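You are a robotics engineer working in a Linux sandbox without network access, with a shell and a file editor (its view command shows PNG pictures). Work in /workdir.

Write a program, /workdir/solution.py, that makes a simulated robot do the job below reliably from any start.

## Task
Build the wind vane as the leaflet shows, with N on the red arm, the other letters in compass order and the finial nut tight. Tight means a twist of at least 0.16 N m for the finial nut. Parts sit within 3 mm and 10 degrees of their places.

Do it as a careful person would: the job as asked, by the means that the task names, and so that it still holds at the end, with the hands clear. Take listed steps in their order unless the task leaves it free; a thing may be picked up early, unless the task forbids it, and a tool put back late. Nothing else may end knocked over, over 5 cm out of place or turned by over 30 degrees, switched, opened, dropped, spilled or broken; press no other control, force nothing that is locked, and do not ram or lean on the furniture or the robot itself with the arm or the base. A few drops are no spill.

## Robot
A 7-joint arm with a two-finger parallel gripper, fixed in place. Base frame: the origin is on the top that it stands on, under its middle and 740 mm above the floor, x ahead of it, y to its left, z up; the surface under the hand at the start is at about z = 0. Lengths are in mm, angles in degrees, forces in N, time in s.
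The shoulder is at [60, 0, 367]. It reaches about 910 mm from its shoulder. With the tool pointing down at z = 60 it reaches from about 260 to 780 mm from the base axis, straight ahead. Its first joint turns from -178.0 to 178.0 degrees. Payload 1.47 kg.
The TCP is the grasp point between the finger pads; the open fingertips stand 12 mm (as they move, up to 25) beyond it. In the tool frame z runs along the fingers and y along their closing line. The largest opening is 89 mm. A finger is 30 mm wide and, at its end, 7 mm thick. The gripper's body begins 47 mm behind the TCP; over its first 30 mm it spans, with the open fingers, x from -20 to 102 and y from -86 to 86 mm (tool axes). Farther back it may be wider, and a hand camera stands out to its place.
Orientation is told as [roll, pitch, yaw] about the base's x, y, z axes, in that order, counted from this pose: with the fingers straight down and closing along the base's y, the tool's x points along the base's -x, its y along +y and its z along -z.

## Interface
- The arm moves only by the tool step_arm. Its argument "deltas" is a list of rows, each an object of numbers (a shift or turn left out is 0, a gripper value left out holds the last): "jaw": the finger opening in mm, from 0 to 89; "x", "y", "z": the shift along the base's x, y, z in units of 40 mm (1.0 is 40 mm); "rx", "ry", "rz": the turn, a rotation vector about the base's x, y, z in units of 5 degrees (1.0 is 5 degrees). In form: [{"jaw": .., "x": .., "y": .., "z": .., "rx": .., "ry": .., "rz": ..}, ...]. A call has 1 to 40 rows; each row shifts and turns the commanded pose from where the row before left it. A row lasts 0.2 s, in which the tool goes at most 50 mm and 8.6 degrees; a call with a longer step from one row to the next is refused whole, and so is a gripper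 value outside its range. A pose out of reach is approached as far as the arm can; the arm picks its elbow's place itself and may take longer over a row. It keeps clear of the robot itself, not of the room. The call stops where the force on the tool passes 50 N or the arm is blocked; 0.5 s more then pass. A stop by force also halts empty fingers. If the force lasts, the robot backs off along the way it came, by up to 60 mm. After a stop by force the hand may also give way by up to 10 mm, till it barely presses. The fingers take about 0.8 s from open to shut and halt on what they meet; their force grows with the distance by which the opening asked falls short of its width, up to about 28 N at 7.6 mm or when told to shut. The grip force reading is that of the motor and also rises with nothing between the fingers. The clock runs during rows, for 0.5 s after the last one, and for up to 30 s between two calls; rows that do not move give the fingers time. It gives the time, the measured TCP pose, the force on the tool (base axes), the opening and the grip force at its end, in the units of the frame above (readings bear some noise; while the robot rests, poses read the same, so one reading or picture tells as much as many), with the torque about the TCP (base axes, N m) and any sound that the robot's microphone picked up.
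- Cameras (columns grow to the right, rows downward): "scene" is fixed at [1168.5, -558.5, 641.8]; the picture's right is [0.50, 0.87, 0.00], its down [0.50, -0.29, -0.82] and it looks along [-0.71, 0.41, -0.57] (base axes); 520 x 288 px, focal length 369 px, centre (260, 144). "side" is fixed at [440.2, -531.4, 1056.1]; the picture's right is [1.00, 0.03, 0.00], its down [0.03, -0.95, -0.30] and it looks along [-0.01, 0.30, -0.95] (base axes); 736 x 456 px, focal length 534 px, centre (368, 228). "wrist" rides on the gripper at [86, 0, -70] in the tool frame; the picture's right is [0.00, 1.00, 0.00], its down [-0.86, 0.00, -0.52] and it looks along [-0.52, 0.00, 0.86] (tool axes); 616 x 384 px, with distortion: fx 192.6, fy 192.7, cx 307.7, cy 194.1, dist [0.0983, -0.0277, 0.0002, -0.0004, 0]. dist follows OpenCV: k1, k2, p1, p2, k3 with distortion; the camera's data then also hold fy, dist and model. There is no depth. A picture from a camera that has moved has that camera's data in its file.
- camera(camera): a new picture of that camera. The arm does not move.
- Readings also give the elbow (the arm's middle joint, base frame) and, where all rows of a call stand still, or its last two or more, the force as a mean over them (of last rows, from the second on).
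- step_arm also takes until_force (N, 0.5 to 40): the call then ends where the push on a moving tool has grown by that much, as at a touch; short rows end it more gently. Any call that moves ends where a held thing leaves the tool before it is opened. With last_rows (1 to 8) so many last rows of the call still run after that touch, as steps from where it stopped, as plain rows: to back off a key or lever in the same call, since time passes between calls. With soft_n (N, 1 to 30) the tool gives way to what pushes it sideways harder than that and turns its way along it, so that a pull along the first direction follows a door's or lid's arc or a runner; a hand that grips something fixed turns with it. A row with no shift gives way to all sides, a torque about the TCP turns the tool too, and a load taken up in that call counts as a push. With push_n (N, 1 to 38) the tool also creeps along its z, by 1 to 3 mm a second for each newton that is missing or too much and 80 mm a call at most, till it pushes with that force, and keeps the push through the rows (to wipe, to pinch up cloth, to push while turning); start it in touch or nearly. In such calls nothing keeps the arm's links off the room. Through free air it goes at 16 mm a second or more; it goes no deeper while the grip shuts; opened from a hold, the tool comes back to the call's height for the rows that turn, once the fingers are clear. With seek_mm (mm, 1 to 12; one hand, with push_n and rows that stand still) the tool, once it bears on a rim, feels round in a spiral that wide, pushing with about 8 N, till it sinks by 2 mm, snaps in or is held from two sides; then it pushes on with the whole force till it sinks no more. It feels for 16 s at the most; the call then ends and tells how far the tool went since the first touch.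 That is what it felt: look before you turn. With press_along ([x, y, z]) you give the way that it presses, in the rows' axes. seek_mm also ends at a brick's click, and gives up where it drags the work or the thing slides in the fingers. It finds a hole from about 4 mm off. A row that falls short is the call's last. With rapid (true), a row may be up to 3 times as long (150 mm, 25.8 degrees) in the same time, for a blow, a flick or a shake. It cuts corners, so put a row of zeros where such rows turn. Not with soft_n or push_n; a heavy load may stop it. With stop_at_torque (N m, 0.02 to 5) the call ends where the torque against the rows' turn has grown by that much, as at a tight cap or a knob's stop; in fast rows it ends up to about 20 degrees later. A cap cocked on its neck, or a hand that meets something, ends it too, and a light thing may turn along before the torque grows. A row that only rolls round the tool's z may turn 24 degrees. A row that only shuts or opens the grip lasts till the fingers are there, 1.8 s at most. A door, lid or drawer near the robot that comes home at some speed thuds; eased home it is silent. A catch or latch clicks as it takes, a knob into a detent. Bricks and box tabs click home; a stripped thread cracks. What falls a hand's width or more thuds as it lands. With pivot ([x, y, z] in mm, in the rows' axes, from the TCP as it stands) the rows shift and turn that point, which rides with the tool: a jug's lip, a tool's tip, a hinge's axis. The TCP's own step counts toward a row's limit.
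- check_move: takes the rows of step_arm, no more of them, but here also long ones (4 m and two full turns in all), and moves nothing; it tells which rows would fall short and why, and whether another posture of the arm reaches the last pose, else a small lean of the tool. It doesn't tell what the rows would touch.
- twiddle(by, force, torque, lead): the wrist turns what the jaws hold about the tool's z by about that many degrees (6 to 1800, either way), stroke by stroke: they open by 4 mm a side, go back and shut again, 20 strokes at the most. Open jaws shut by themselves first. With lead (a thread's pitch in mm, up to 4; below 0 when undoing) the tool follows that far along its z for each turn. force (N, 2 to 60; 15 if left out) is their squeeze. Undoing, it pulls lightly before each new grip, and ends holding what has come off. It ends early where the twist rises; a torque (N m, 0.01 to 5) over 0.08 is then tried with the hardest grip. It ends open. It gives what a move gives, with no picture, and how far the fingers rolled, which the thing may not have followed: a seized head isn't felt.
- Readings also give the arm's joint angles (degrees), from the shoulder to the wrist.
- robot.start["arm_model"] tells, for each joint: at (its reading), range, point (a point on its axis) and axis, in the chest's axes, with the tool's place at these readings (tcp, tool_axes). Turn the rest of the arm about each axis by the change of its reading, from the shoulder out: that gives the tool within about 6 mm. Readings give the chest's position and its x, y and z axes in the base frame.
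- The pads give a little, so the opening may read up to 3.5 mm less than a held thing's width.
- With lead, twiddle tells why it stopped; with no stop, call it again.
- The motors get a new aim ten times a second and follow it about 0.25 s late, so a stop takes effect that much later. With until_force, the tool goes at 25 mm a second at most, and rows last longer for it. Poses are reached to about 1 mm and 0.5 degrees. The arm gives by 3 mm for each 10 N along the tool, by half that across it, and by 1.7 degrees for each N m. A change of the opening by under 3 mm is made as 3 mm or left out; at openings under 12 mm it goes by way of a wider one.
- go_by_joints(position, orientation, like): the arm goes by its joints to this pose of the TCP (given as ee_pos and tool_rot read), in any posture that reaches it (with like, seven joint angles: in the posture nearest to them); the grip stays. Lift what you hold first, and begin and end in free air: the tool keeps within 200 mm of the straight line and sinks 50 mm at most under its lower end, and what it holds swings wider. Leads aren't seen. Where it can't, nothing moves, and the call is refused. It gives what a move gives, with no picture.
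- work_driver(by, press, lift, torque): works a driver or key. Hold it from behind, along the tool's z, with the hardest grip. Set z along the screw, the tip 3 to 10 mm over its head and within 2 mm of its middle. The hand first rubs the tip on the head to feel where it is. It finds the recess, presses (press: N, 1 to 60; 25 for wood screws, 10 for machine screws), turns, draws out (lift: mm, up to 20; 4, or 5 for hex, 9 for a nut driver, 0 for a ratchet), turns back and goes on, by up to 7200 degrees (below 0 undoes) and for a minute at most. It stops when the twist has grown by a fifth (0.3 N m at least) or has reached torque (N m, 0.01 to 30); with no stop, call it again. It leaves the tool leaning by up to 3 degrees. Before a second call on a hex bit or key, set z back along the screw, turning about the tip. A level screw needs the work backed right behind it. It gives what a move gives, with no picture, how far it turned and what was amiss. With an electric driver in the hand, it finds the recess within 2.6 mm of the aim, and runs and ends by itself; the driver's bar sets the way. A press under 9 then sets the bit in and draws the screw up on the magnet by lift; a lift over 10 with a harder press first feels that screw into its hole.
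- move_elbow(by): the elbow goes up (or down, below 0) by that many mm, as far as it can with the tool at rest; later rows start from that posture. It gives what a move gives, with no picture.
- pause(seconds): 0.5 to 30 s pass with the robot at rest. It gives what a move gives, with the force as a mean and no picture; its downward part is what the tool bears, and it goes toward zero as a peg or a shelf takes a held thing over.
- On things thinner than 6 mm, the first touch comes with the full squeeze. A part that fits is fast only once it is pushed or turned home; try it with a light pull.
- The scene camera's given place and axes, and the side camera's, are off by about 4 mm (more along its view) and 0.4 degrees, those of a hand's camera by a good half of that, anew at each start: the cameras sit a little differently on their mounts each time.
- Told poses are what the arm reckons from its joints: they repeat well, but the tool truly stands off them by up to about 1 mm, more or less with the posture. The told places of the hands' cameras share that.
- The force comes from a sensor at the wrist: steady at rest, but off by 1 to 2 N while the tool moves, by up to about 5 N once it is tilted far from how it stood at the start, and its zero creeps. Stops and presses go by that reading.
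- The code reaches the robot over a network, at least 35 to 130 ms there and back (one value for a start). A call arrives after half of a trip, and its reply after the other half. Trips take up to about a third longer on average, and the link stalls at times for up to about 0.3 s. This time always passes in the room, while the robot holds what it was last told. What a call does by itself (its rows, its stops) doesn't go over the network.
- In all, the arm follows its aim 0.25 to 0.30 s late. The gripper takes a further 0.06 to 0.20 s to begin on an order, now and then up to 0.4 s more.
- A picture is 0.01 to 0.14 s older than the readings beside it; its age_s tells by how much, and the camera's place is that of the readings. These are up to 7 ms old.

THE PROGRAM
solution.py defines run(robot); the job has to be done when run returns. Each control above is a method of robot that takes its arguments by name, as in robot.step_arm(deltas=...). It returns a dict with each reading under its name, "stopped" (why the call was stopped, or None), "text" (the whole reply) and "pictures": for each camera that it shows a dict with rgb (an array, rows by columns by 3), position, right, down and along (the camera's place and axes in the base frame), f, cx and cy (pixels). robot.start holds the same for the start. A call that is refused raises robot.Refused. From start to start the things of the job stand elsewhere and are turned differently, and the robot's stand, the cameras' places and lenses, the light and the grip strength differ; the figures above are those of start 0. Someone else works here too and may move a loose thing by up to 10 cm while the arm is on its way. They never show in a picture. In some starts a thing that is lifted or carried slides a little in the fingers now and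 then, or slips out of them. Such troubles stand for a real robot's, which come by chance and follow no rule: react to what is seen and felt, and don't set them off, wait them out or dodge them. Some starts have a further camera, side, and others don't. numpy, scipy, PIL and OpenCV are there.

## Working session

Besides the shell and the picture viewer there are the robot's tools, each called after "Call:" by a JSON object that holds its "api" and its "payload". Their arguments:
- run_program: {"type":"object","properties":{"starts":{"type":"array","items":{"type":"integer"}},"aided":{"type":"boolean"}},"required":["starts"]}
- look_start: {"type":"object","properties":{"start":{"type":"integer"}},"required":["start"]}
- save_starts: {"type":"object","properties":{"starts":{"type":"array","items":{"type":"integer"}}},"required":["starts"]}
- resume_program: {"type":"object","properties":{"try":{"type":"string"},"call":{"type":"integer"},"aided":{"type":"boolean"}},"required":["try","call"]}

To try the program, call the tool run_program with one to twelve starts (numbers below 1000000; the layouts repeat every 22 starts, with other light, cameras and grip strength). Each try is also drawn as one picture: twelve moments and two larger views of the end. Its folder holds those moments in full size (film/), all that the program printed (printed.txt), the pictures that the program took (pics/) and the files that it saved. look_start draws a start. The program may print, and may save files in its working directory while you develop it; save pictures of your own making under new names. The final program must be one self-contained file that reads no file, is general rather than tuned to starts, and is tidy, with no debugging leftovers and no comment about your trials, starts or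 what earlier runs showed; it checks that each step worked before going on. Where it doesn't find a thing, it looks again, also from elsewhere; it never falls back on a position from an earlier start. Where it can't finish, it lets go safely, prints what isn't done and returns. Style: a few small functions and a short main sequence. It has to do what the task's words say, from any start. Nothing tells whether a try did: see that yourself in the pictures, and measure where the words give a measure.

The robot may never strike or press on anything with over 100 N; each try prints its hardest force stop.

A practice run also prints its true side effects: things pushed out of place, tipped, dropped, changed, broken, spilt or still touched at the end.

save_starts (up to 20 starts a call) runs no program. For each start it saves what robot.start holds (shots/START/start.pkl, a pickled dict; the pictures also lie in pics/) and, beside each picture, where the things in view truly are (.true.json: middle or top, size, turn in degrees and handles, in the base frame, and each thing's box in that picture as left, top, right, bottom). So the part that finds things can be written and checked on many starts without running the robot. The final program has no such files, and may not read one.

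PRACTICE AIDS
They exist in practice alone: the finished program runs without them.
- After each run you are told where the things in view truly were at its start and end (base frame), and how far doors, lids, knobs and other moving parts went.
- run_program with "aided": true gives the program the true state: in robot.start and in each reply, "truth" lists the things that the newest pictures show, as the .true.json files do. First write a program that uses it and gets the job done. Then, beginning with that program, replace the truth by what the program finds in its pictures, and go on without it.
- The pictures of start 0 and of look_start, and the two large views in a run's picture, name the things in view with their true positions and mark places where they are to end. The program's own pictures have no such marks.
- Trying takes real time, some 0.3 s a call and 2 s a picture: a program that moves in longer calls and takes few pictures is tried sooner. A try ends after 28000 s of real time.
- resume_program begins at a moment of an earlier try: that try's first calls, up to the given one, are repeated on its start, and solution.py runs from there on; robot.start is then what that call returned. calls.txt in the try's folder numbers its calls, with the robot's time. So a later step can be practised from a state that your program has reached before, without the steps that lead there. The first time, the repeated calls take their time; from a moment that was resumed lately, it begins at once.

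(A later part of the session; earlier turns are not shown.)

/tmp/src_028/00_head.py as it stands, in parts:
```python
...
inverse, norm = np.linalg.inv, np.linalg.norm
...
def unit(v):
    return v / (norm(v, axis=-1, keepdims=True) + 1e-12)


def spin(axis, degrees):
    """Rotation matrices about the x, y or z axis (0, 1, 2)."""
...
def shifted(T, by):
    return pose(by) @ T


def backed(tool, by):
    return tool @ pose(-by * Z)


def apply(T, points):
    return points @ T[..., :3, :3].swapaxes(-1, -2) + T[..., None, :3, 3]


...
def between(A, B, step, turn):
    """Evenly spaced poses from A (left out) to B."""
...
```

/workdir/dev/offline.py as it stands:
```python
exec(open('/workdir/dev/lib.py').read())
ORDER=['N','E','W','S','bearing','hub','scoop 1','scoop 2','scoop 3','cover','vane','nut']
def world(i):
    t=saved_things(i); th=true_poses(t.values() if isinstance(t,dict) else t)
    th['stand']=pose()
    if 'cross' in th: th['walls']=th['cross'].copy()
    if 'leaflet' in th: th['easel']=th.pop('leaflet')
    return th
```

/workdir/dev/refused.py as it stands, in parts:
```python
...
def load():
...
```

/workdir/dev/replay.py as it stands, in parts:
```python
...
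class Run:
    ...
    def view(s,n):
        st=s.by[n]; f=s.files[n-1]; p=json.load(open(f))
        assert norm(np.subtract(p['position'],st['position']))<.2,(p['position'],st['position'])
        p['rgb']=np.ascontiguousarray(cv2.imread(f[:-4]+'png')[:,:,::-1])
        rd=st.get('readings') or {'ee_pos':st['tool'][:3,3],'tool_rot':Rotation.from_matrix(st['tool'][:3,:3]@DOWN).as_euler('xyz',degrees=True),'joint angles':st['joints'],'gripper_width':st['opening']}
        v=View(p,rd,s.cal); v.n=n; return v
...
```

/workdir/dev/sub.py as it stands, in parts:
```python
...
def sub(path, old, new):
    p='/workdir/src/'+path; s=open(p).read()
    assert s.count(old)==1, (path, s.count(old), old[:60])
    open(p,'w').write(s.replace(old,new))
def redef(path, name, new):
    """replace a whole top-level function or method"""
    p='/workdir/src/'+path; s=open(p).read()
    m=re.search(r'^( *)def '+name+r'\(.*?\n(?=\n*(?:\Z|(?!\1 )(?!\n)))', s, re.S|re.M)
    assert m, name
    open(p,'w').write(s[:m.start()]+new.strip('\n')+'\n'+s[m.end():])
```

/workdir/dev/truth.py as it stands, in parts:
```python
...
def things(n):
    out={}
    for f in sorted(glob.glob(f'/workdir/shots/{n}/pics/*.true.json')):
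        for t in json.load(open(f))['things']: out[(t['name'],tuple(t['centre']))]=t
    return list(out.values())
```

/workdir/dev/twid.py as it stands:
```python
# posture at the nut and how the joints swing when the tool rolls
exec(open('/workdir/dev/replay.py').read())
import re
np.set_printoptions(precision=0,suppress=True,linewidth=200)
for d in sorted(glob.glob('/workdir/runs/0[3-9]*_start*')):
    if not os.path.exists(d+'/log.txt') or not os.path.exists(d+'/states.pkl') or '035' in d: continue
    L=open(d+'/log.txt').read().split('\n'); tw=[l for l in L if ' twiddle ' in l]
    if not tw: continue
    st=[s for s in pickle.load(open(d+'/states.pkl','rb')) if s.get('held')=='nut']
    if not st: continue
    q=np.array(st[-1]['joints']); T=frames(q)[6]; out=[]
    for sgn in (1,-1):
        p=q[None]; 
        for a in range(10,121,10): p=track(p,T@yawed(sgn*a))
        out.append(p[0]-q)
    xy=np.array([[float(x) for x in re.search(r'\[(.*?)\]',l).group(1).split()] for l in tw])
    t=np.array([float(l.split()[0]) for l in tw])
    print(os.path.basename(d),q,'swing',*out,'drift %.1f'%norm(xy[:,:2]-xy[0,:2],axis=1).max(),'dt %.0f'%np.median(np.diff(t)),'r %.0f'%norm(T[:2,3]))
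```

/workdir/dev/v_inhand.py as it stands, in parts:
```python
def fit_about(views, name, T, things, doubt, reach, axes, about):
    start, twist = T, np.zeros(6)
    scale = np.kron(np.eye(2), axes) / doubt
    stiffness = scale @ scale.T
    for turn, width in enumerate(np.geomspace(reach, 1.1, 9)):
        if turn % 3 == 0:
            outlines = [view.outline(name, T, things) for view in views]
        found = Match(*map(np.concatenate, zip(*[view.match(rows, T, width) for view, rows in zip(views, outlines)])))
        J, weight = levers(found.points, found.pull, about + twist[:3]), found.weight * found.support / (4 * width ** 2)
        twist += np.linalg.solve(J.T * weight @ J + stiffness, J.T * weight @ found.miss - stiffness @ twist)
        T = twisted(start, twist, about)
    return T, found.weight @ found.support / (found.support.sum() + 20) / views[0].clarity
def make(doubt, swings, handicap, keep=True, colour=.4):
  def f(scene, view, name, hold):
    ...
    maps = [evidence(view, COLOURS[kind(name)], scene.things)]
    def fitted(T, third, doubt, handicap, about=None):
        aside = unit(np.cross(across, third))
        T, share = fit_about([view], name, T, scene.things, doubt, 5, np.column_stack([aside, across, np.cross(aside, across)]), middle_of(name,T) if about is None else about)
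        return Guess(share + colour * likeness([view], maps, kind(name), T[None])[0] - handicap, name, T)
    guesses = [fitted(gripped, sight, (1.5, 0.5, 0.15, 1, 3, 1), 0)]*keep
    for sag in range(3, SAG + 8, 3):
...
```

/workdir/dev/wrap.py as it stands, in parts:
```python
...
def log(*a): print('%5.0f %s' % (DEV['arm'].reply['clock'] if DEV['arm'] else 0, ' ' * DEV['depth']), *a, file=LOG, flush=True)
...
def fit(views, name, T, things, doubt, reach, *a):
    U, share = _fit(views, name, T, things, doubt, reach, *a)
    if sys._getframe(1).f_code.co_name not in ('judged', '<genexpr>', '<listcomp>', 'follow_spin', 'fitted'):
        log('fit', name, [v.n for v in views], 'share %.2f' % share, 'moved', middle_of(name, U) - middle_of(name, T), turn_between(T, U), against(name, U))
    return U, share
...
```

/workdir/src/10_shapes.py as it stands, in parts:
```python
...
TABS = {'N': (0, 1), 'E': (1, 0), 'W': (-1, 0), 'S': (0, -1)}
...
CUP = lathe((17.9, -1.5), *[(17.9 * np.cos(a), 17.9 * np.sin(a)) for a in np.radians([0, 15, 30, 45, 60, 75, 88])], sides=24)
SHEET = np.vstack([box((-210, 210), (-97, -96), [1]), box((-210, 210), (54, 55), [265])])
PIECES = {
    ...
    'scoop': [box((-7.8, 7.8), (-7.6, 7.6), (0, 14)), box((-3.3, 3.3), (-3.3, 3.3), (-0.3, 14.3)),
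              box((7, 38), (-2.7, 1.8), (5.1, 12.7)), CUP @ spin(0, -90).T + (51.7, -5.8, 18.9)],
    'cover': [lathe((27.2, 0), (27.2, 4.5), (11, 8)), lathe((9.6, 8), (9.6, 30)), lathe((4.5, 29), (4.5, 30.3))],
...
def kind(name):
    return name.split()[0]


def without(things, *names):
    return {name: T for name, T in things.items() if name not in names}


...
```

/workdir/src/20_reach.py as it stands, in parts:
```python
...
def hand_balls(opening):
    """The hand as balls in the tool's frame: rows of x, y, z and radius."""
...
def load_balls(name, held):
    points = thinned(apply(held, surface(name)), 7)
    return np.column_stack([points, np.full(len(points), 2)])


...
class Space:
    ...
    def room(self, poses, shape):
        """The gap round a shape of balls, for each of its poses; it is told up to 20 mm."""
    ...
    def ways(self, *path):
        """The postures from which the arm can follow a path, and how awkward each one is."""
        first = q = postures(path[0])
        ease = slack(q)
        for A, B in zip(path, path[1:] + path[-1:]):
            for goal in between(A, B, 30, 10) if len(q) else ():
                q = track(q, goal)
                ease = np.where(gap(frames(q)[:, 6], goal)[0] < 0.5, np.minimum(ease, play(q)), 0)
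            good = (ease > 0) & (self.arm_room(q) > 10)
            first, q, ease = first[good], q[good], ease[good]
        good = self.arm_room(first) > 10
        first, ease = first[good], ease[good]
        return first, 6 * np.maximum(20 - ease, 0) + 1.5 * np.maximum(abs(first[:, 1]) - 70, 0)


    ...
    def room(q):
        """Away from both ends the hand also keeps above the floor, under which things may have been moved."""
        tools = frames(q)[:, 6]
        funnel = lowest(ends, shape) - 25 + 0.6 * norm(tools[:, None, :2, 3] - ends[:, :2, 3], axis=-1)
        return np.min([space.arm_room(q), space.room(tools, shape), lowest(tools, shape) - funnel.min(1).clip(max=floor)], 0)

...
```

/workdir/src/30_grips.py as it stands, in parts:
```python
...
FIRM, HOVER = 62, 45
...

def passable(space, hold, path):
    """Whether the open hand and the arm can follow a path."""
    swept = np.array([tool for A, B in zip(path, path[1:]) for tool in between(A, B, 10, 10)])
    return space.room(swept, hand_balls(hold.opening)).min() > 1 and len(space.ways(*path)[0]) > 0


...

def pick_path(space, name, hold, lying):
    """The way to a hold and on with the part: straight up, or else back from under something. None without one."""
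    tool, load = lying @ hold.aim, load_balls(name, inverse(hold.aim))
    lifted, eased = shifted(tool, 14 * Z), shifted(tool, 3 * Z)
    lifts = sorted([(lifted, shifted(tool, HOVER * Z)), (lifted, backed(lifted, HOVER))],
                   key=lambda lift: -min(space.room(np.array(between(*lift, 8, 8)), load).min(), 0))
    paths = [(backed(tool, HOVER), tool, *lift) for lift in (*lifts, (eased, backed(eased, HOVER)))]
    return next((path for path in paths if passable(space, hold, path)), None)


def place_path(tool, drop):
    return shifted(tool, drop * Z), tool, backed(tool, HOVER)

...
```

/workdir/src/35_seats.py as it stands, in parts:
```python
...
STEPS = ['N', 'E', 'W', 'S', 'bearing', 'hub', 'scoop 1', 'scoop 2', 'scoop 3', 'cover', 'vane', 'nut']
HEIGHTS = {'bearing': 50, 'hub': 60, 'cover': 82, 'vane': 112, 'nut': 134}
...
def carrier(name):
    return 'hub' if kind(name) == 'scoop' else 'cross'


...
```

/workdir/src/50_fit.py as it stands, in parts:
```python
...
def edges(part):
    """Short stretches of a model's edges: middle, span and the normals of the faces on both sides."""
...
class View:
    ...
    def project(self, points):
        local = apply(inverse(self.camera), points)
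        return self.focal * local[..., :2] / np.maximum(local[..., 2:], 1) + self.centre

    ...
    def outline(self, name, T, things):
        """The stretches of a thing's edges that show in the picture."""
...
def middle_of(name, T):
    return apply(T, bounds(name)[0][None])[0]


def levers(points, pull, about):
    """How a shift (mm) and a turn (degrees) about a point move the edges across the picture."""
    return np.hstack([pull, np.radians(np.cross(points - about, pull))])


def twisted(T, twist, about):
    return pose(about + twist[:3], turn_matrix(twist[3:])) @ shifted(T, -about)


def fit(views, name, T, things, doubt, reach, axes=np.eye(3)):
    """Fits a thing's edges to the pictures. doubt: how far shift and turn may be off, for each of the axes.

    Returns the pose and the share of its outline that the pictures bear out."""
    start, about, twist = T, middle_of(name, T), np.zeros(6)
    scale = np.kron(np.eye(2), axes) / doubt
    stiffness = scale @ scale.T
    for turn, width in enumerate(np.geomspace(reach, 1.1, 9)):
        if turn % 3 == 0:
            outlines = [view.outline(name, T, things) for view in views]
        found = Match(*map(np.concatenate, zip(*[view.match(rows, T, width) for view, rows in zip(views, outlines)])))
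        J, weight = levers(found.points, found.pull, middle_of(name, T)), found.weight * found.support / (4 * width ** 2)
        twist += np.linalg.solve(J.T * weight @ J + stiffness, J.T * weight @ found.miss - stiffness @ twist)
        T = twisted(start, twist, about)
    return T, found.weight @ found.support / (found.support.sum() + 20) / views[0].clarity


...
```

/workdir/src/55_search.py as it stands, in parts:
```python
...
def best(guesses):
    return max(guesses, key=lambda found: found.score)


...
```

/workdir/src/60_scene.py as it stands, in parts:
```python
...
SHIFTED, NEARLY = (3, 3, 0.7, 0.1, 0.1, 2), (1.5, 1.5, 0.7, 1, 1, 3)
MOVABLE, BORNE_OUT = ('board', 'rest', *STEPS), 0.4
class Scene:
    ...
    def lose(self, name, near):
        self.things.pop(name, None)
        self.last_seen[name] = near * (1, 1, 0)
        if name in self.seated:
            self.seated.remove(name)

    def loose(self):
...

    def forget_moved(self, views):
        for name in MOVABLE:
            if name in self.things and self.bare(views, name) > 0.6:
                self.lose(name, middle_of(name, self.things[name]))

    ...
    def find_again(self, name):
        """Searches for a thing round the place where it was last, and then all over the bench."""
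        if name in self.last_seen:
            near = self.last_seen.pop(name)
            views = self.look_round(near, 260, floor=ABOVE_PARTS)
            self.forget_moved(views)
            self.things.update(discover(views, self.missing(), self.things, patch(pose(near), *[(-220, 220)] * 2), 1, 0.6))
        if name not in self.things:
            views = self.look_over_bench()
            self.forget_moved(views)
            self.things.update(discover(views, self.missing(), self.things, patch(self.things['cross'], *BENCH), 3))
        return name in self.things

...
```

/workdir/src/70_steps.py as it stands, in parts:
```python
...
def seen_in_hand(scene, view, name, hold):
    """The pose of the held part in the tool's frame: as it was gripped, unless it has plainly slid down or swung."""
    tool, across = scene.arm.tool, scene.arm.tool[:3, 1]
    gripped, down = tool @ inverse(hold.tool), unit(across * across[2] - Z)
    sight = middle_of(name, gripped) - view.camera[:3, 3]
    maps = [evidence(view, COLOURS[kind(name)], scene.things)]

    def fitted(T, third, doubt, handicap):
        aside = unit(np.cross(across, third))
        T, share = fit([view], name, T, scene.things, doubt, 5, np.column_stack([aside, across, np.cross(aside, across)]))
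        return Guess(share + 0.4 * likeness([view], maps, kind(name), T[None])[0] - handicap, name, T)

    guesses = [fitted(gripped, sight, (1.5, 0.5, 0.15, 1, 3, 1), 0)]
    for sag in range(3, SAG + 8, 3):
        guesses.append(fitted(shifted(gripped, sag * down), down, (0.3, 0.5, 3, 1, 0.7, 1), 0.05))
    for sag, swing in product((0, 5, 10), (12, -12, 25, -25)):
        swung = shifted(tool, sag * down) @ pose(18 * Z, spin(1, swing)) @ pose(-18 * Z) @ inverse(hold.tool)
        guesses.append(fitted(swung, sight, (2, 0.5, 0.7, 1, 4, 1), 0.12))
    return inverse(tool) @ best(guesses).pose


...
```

```bash
cd /workdir
cat dev/sub.py; cat > dev/present.py <<'EOF'
# share of each seated part in each review
exec(open('/workdir/dev/replay.py').read())
import re
rows=[]
for run in sys.argv[2:]:
    R=Run(run); L=open(R.dir+'/log.txt').read()
    for m in re.finditer(r'fit cross \[(\d+(?:, \d+)+)\]',L):
        ns=[int(x) for x in m.group(1).split(',')]
        k=R.states.index(R.by[ns[-1]])
        if k+1>=len(R.states): continue
        st=R.states[k+1]; views=[R.view(n) for n in ns]
        for name in st['seated']:
            T=st['things'][name]; others=without(st['things'],name)
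            shown=sum(len(v.outline(name,T,others)) for v in views)/len(edges(kind(name)))
            px=sum(norm(v.project(apply(T,o[:,0]+o[:,1]))-v.project(apply(T,o[:,0])),axis=1).sum() for v in views for o in [v.outline(name,T,others)] if len(o))
            share=fit(views,name,T,others,NEARLY,4)[1] if px>5 else 0
            rows.append((run,ns[0],name,len(st['seated']),px,share))
pickle.dump(rows,open(sys.argv[1],'wb'))
EOF
(OMP_NUM_THREADS=1 python dev/present.py /tmp/p1.pkl 034_start63 034_start44 034_start53 034_start54 033_start4 032_start2 &
OMP_NUM_THREADS=1 python dev/present.py /tmp/p2.pkl 034_start57 034_start59 034_start61 033_start14 033_start47 033_start50 032_start5 032_start12; wait)
python - <<'EOF'
import pickle,numpy as np
rows=pickle.load(open('/tmp/p1.pkl','rb'))+pickle.load(open('/tmp/p2.pkl','rb'))
for k in 'N E W S bearing hub scoop cover vane nut'.split():
    r=[x for x in rows if x[2].split()[0]==k and not (x[0]=='034_start63' and k=='hub')]
    for lo,hi in ((60,150),(150,300),(300,1e9)):
        s=np.array([x[5] for x in r if lo<x[4]<=hi])
        if len(s): print(k,lo,len(s),np.round(np.percentile(s,[0,2,10,50]),2),end=' | ')
    print()
print([(x[1],round(x[4]),round(x[5],2)) for x in rows if x[0]=='034_start63' and x[2]=='hub'])
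EOF
```

```text
import re
def sub(path, old, new):
    p='/workdir/src/'+path; s=open(p).read()
    assert s.count(old)==1, (path, s.count(old), old[:60])
    open(p,'w').write(s.replace(old,new))
def redef(path, name, new):
    """replace a whole top-level function or method"""
    p='/workdir/src/'+path; s=open(p).read()
    m=re.search(r'^( *)def '+name+r'\(.*?\n(?=\n*(?:\Z|(?!\1 )(?!\n)))', s, re.S|re.M)
    assert m, name
    open(p,'w').write(s[:m.start()]+new.strip('\n')+'\n'+s[m.end():])
N 150 12 [0.38 0.39 0.41 0.46] | N 300 215 [0.11 0.36 0.4  0.46] | 
E 60 4 [0.49 0.49 0.49 0.5 ] | E 150 4 [0.59 0.59 0.6  0.64] | E 300 196 [0.29 0.53 0.58 0.64] | 
W 60 2 [0.59 0.59 0.6  0.62] | W 150 4 [0.6  0.6  0.6  0.65] | W 300 192 [0.19 0.52 0.56 0.61] | 
S 60 4 [0.46 0.47 0.49 0.54] | S 150 6 [0.51 0.51 0.53 0.63] | S 300 172 [0.26 0.53 0.58 0.64] | 
bearing 300 15 [0.53 0.54 0.55 0.64] | 
hub 300 115 [0.39 0.44 0.47 0.53] | 
scoop 300 253 [0.08 0.13 0.19 0.59] | 
cover 300 49 [0.39 0.41 0.43 0.47] | 
vane 300 36 [0.13 0.16 0.22 0.59] | 
nut 300 23 [0.34 0.4  0.47 0.56] | 
[(70, 1381, np.float64(0.51)), (83, 1259, np.float64(0.57)), (85, 1932, np.float64(0.53)), (88, 1498, np.float64(0.5)), (90, 1489, np.float64(0.56)), (105, 1445, np.float64(0.1)), (107, 2014, np.float64(0.14)), (110, 1441, np.float64(0.09)), (112, 1432, np.float64(0.14)), (122, 1096, np.float64(0.09)), (124, 1885, np.float64(0.13)), (127, 1380, np.float64(0.08)), (129, 1185, np.float64(0.13)), (139, 929, np.float64(0.1)), (141, 2053, np.float64(0.1)), (144, 1327, np.float64(0.1)), (146, 1202, np.float64(0.11)), (156, 1270, np.float64(0.09)), (158, 1895, np.float64(0.12)), (161, 1387, np.float64(0.1)), (163, 1422, np.float64(0.1)), (178, 1147, np.float64(0.09)), (180, 2086, np.float64(0.12)), (183, 1430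, np.float64(0.08)), (185, 1318, np.float64(0.12)), (195, 1091, np.float64(0.11)), (197, 2003, np.float64(0.11)), (200, 1392, np.float64(0.07)), (202, 1326, np.float64(0.11)), (212, 980, np.float64(0.11)), (214, 2070, np.float64(0.09)), (217, 1422, np.float64(0.08)), (219, 1514, np.float64(0.08)), (238, 1402, np.float64(0.08)), (240, 1200, np.float64(0.15)), (250, 998, np.float64(0.08)), (252, 1944, np.float64(0.12))]
```

```bash
cd /workdir && python - <<'EOF'
import pickle,numpy as np
rows=pickle.load(open('/tmp/p1.pkl','rb'))+pickle.load(open('/tmp/p2.pkl','rb'))
print([(x[0][4:],x[1],x[2],x[3],round(x[4]),round(float(x[5]),2)) for x in rows if x[5]<.33 and x[0]!='034_start63'])
print([(x[1],x[2],round(float(x[5]),2)) for x in rows if x[0]=='034_start63' and x[2]not in 'hub NESW'][:14])
EOF
```

```text
[('start44', 33, 'N', 1, 1201, 0.13), ('start44', 86, 'bearing', 6, 0, 0.0), ('start44', 93, 'bearing', 7, 0, 0.0), ('start44', 105, 'bearing', 8, 0, 0.0), ('start44', 112, 'bearing', 9, 0, 0.0), ('start44', 119, 'bearing', 10, 0, 0.0), ('start44', 126, 'bearing', 11, 0, 0.0), ('start44', 138, 'bearing', 12, 0, 0.0), ('start53', 62, 'bearing', 6, 0, 0.0), ('start53', 74, 'bearing', 7, 0, 0.0), ('start53', 81, 'bearing', 8, 0, 0.0), ('start53', 88, 'bearing', 9, 0, 0.0), ('start53', 95, 'bearing', 10, 0, 0.0), ('start53', 102, 'bearing', 11, 0, 0.0), ('start53', 109, 'bearing', 12, 0, 0.0), ('start54', 57, 'bearing', 6, 0, 0.0), ('start54', 64, 'bearing', 7, 0, 0.0), ('start54', 71, 'bearing', 8, 0, 0.0), ('start54', 83, 'bearing', 9, 0, 0.0), ('start54', 90, 'bearing', 10, 0, 0.0), ('start54', 97, 'bearing', 11, 0, 0.0), ('start54', 109, 'bearing', 12, 0, 0.0), ('start4', 46, 'N', 4, 0, 0.0), ('start4', 60, 'bearing', 6, 0, 0.0), ('start4', 69, 'bearing', 6, 0, 0.0),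 ('start4', 92, 'bearing', 7, 0, 0.0), ('start4', 107, 'bearing', 7, 0, 0.0), ('start4', 114, 'bearing', 8, 0, 0.0), ('start4', 121, 'bearing', 9, 0, 0.0), ('start4', 128, 'bearing', 10, 0, 0.0), ('start4', 135, 'bearing', 11, 0, 0.0), ('start4', 142, 'bearing', 12, 0, 0.0), ('start4', 142, 'scoop 1', 12, 545, 0.19), ('start4', 142, 'scoop 2', 12, 387, 0.19), ('start4', 142, 'scoop 3', 12, 512, 0.19), ('start4', 144, 'N', 12, 524, 0.31), ('start4', 144, 'bearing', 12, 0, 0.0), ('start4', 144, 'scoop 3', 12, 655, 0.19), ('start4', 144, 'vane', 12, 2540, 0.17), ('start4', 146, 'bearing', 12, 0, 0.0), ('start4', 146, 'scoop 1', 12, 540, 0.16), ('start4', 146, 'scoop 2', 12, 408, 0.17), ('start4', 146, 'scoop 3', 12, 545, 0.23), ('start4', 148, 'bearing', 12, 0, 0.0), ('start4', 148, 'scoop 3', 12, 671, 0.18), ('start2', 49, 'E', 4, 0, 0.0), ('start2', 63, 'bearing', 6, 0, 0.0), ('start2', 75, 'bearing', 7, 0, 0.0), ('start2', 82, 'bearing', 8, 0, 0.0), ('start2', 82, 'scoop 2', 8, 1024, 0.18), ('start2', 84, 'bearing', 7, 0, 0.0), ('start2', 87, 'bearing', 7, 0, 0.0), ('start2', 89, 'bearing', 7, 0, 0.0), ('start2', 104, 'bearing', 8, 0, 0.0), ('start2', 111, 'bearing', 9, 0, 0.0), ('start2', 117, 'bearing', 9, 0, 0.0), ('start2', 119, 'bearing', 9, 0, 0.0), ('start2', 129, 'bearing', 10, 0, 0.0), ('start2', 136, 'bearing', 11, 0, 0.0), ('start2', 143, 'bearing', 12, 0, 0.0), ('start57', 82, 'bearing', 6, 0, 0.0), ('start57', 94, 'bearing', 7, 0, 0.0), ('start57', 101, 'bearing', 8, 0, 0.0), ('start57', 112, 'bearing', 9, 0, 0.0), ('start57', 119, 'bearing', 10, 0, 0.0), ('start57', 126, 'bearing', 11, 0, 0.0), ('start57', 138, 'bearing', 12, 0, 0.0), ('start59', 37, 'E', 3, 0, 0.0), ('start59', 44, 'E', 4, 0, 0.0), ('start59', 58, 'bearing', 6, 0, 0.0), ('start59', 65, 'bearing',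 7, 0, 0.0), ('start59', 72, 'bearing', 8, 0, 0.0), ('start59', 84, 'bearing', 9, 0, 0.0), ('start59', 91, 'bearing', 10, 0, 0.0), ('start59', 98, 'bearing', 11, 0, 0.0), ('start59', 105, 'bearing', 12, 0, 0.0), ('start61', 73, 'bearing', 6, 0, 0.0), ('start61', 85, 'bearing', 7, 0, 0.0), ('start61', 91, 'bearing', 7, 0, 0.0), ('start61', 93, 'bearing', 7, 0, 0.0), ('start61', 105, 'bearing', 8, 0, 0.0), ('start61', 105, 'scoop 2', 8, 1102, 0.13), ('start61', 107, 'bearing', 7, 0, 0.0), ('start61', 110, 'bearing', 7, 0, 0.0), ('start61', 112, 'bearing', 7, 0, 0.0), ('start61', 127, 'bearing', 8, 0, 0.0), ('start61', 134, 'bearing', 9, 0, 0.0), ('start61', 141, 'bearing', 10, 0, 0.0), ('start61', 148, 'bearing', 11, 0, 0.0), ('start61', 155, 'N', 12, 393, 0.11), ('start61', 155, 'E', 12, 619, 0.29), ('start61', 155, 'W', 12, 452, 0.19), ('start61', 155, 'S', 12, 736, 0.26), ('start61', 155, 'bearing', 12, 0, 0.0), ('start61', 155, 'scoop 3', 12, 582, 0.21), ('start61', 155, 'vane', 12, 2028, 0.26), ('start14', 49, 'E', 3, 0, 0.0), ('start14', 70, 'bearing', 6, 0, 0.0), ('start14', 77, 'bearing', 7, 0, 0.0), ('start14', 84, 'E', 8, 0, 0.0), ('start14', 84, 'bearing', 8, 0, 0.0), ('start14', 91, 'bearing', 9, 0, 0.0), ('start14', 98, 'bearing', 10, 0, 0.0), ('start14', 105, 'bearing', 11, 0, 0.0), ('start14', 112, 'bearing', 12, 0, 0.0), ('start14', 112, 'scoop 1', 12, 562, 0.16), ('start14', 112, 'scoop 2', 12, 426, 0.17), ('start14', 112, 'scoop 3', 12, 539, 0.19), ('start14', 114, 'bearing', 12, 0, 0.0), ('start14', 114, 'scoop 2', 12, 669, 0.2), ('start14', 114, 'vane', 12, 2529, 0.19), ('start14', 116, 'bearing', 12, 0, 0.0), ('start14', 116, 'scoop 1', 12, 614, 0.17), ('start14', 116, 'scoop 3', 12, 552, 0.19), ('start14', 118, 'bearing', 12, 0, 0.0), ('start47', 60,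 'bearing', 6, 0, 0.0), ('start47', 67, 'bearing', 7, 0, 0.0), ('start47', 79, 'bearing', 8, 0, 0.0), ('start47', 86, 'bearing', 9, 0, 0.0), ('start47', 93, 'bearing', 10, 0, 0.0), ('start47', 100, 'bearing', 11, 0, 0.0), ('start47', 112, 'bearing', 12, 0, 0.0), ('start47', 112, 'vane', 12, 2059, 0.13), ('start47', 114, 'bearing', 12, 0, 0.0), ('start50', 41, 'E', 3, 11, 0.27), ('start50', 62, 'bearing', 6, 0, 0.0), ('start50', 69, 'bearing', 7, 0, 0.0), ('start50', 76, 'bearing', 8, 0, 0.0), ('start50', 88, 'bearing', 9, 0, 0.0), ('start50', 95, 'bearing', 10, 0, 0.0), ('start50', 102, 'bearing', 11, 0, 0.0), ('start50', 109, 'bearing', 12, 0, 0.0), ('start50', 109, 'scoop 1', 12, 625, 0.14), ('start50', 109, 'scoop 2', 12, 400, 0.19), ('start50', 109, 'scoop 3', 12, 621, 0.17), ('start50', 111, 'bearing', 12, 0, 0.0), ('start50', 111, 'vane', 12, 2135, 0.18), ('start50', 113, 'bearing', 12, 0, 0.0), ('start50', 113, 'scoop 1', 12, 566, 0.13), ('start50', 113, 'scoop 2', 12, 413, 0.14), ('start50', 113, 'scoop 3', 12, 674, 0.2), ('start50', 115, 'bearing', 12, 0, 0.0), ('start50', 115, 'scoop 3', 12, 923, 0.15), ('start5', 57, 'bearing', 6, 0, 0.0), ('start5', 64, 'bearing', 7, 0, 0.0), ('start5', 71, 'bearing', 8, 0, 0.0), ('start5', 83, 'bearing', 9, 0, 0.0), ('start5', 90, 'bearing', 10, 0, 0.0), ('start5', 97, 'bearing', 11, 0, 0.0), ('start5', 104, 'bearing', 12, 0, 0.0), ('start12', 58, 'bearing', 6, 0, 0.0), ('start12', 65, 'bearing', 7, 0, 0.0), ('start12', 72, 'bearing', 8, 0, 0.0), ('start12', 79, 'bearing', 9, 0, 0.0), ('start12', 86, 'bearing', 10, 0, 0.0), ('start12', 93, 'bearing', 11, 0, 0.0), ('start12', 100, 'bearing', 12, 0, 0.0)]
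[(63, 'bearing', 0.55), (70, 'bearing', 0.0), (83, 'bearing', 0.0), (83, 'scoop 1', 0.11), (85, 'bearing', 0.0), (88, 'bearing', 0.0), (90, 'bearing', 0.0), (105, 'bearing', 0.0), (105, 'scoop 1', 0.08), (107, 'bearing', 0.0), (110, 'bearing', 0.0), (112, 'bearing', 0.0), (122, 'bearing', 0.0), (122, 'scoop 1', 0.1)]
```

```bash
cd /workdir && cat > /tmp/e1.py <<'EOF'
import sys; sys.path.insert(0,'/workdir/dev')
from sub import sub, redef
# 1 in-hand yaw of a scoop held by its cup
sub('10_shapes.py', "CUP @ spin(0, -90).T + (51.7, -5.8, 18.9)]", "CUP @ spin(0, -90).T + CUP_MIDDLE]")
sub('10_shapes.py', "SHEET = np.vstack(", "CUP_MIDDLE = np.array([51.7, -5.8, 18.9])\nSHEET = np.vstack(")
sub('50_fit.py', "def fit(views, name, T, things, doubt, reach, axes=np.eye(3)):", "def fit(views, name, T, things, doubt, reach, axes=np.eye(3), about=None):")
sub('50_fit.py', "start, about, twist = T, middle_of(name, T), np.zeros(6)\n", "start, about, twist = T, middle_of(name, T) if about is None else about, np.zeros(6)\n")
sub('50_fit.py', "J, weight = levers(found.points, found.pull, middle_of(name, T)), found.weight", "J, weight = levers(found.points, found.pull, about + twist[:3]), found.weight")
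sub('70_steps.py', """    def fitted(T, third, doubt, handicap):
        aside = unit(np.cross(across, third))
        T, share = fit([view], name, T, scene.things, doubt, 5, np.column_stack([aside, across, np.cross(aside, across)]))
""", """    def fitted(T, third, doubt, handicap, about=None):
        aside = unit(np.cross(across, third))
        axes = np.column_stack([aside, across, np.cross(aside, across)])
        T, share = fit([view], name, T, scene.things, doubt, 5, axes, about)
""")
sub('70_steps.py', """    return inverse(tool) @ best(guesses).pose
""", """    if kind(name) == 'scoop' and hold.width > 30 and unit(sight)[2] < -0.6:
        cup = apply(gripped, CUP_MIDDLE[None])[0]
        for turn in (0, -4, -8, -12, 4, 8):
            turned = twisted(gripped, np.r_[0, 0, 0, turn * gripped[:3, 2]], cup)
            guesses.append(fitted(turned, sight, (1, 0.5, 0.15, 0.3, 3, 4), 0, cup))
    return inverse(tool) @ best(guesses).pose
""")
sub('70_steps.py', "as it was gripped, unless it has plainly slid down or swung.", "as it was gripped, unless it has plainly slid, swung or turned.")
# 2 seated parts that have come off
sub('60_scene.py', """        if name in self.seated:
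            self.seated.remove(name)
""", """        self.seated = [other for other in self.seated if other != name]
        for rider in [other for other in self.seated if carrier(other) == name]:
            self.lose(rider, near)
""")
sub('60_scene.py', """    def forget_moved(self, views):
""", """    def come_off(self, views, name):
        \"\"\"Whether a seated part, which nothing on the mast holds down, is plainly missing from the pictures.\"\"\"
        if name not in TABS and set(STEPS[STEPS.index(name) + 1:]) & set(HEIGHTS) & set(self.seated):
            return False
        T, others = self.things[name], without(self.things, name)
        shown = sum(len(view.outline(name, T, others)) for view in views)
        return shown > 100 and fit(views, name, T, others, NEARLY, 4)[1] < BORNE_OUT / 2

    def forget_moved(self, views):
""")
sub('60_scene.py', """        self.forget_moved(views)
        return views
""", """        for name in self.seated[::-1]:
            if self.come_off(views, name):
                self.lose(name, self.things[name][:3, 3])
        self.forget_moved(views)
        return views
""")
# 3 ways out from under things
redef('30_grips.py', 'pick_path', '''
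def pick_path(space, name, hold, lying):
    """The way to a hold and on with the part: straight up, or else out from under something. None without one."""
    tool, load = lying @ hold.aim, load_balls(name, inverse(hold.aim))
    lifted, eased = shifted(tool, 14 * Z), shifted(tool, 3 * Z)
    lifts = [(lifted, shifted(tool, HOVER * Z)), (lifted, backed(lifted, HOVER)), (eased, backed(eased, HOVER))]
    lifts += [(eased, shifted(eased, aside), shifted(tool, aside + HOVER * Z))
              for aside in spin(2, range(0, 360, 45)) @ (60 * X)]
    lifts.sort(key=lambda lift: max(-0.5 - space.room(swept(lift), load).min(), 0))
    paths = [(backed(tool, HOVER), tool, *lift) for lift in lifts[:3]]
    return next((path for path in paths if passable(space, hold, path)), None)
''')
redef('30_grips.py', 'passable', '''
def swept(path):
    return np.array([tool for A, B in zip(path, path[1:]) for tool in between(A, B, 8, 8)])


def passable(space, hold, path):
    """Whether the open hand and the arm can follow a path."""
    return space.room(swept(path), hand_balls(hold.opening)).min() > 1 and len(space.ways(*path)[0]) > 0
''')
# 5 keep away from the singular shoulder
sub('20_reach.py', "        return first, 6 * np.maximum(20 - ease, 0) + 1.5 * np.maximum(abs(first[:, 1]) - 70, 0)\n",
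 "        return first, 6 * np.maximum(20 - ease, 0) + np.maximum(abs(first[:, 1:3]) - (70, 40), 0) @ (1.5, 2)\n")
EOF
python /tmp/e1.py && sed -i "s/not in ('judged', '<genexpr>', '<listcomp>', 'follow_spin', 'fitted'):/not in ('judged', '<genexpr>', '<listcomp>', 'follow_spin', 'fitted') and (sys._getframe(1).f_code.co_name != 'come_off' or share < .36):/" dev/wrap.py && dev/build.sh dev/truthpose.py dev/wrap.py && OMP_NUM_THREADS=1 python dev/smoke.py | tail -5; cat dev/layouts.py; cat dev/routes.py
```

```text
1901 solution.py
exec(open('/workdir/dev/offline.py').read())
for i in range(int(sys.argv[1]),22,2):
    th=world(i); out=[]; t=time.time()
    if 'cross' not in th: print(i,'no cross'); continue
    for name in ORDER:
        if name not in th: out.append(name+':absent'); continue
        p=direct_plan(th,name)
        if p is None:
            t1=time.time(); p=staging_plan(th,name)
            out.append(f'{name}:'+(f'STAGE(w{p.hold.width:.0f} c{p.hold.cost:.0f} lean{lean(th[name]@p.hold.aim):.0f} skew{gap(p.hold.aim,p.hold.tool)[1]:.0f} up{p.place[2,:3].round(1)}' if p else 'NONE(')+f' r{norm(th[name][:2,3]):.0f} {time.time()-t1:.0f}s)')
        elif p.hold.cost>75: out.append(f'{name}:(w{p.hold.width:.0f} c{p.hold.cost:.0f} lean{lean(th[name]@p.hold.aim):.0f}/{lean(p.place@p.hold.aim):.0f})')
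        s=seats(th,name); th[name]=s[np.argmin(gap(s,p.place)[0])] if p else s[0]
    print(i,f'{time.time()-t:.0f}s',*out,flush=True)
exec(open('/workdir/dev/offline.py').read())
P=pickle.load(open(f'/workdir/dev/routes{sys.argv[1]}.pkl','rb')); T=[];H=[];S=[];bad=[]
for tag,th,shape,q,G,ga in P:
    sp=Space(th); t=time.time()
    try:
        n=route(sp,shape,q,G,ga,50); h=np.vstack([joint_steps(a,b,45) for a,b in zip(n,n[1:])]); H.append(len(h)); S.append(slack(h).min())
    except Trouble: bad.append(tag)
    T.append(time.time()-t)
print(len(P),'time mean %.2f max %.1f'%(np.mean(T),max(T)),'hops mean %.2f max %d'%(np.mean(H),max(H)),'slack<-3: %d  <-15: %d'%((np.array(S)<-3).sum(),(np.array(S)<-15).sum()),bad)smoke ok
```

```bash
cd /workdir; export OMP_NUM_THREADS=1; (timeout 550 python dev/layouts.py 0 > /tmp/l0.txt & timeout 550 python dev/layouts.py 1 > /tmp/l1.txt; wait); cat /tmp/l0.txt /tmp/l1.txt | sed -E 's/\(w[^)]*\)//g' | cut -c1-200
```

```text
0 32s scoop 3:STAGE nut:STAGE
2 17s S:STAGE scoop 3:STAGE
4 18s scoop 1:STAGE scoop 3:
6 17s E:STAGE scoop 3:
8 14s scoop 2:STAGE scoop 3:STAGE
10 13s scoop 3:STAGE nut:STAGE
12 10s scoop 3:
14 11s N:STAGE scoop 3:
16 12s scoop 2:STAGE scoop 3:STAGE
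18 14s scoop 1:STAGE scoop 2:STAGE
20 13s scoop 1:STAGE
1 41s scoop 2:STAGE scoop 3:STAGE
3 24s scoop 2:STAGE scoop 3:STAGE nut:STAGE
5 17s scoop 3:STAGE
7 13s scoop 3:
9 23s scoop 2:STAGE scoop 3:STAGE
11 17s scoop 1:STAGE scoop 2:STAGE
13 15s scoop 2: scoop 3:STAGE nut:STAGE
15 15s scoop 3:STAGE
17 18s scoop 3:STAGE
19 no cross
21 17s scoop 3:STAGE nut:STAGE
```

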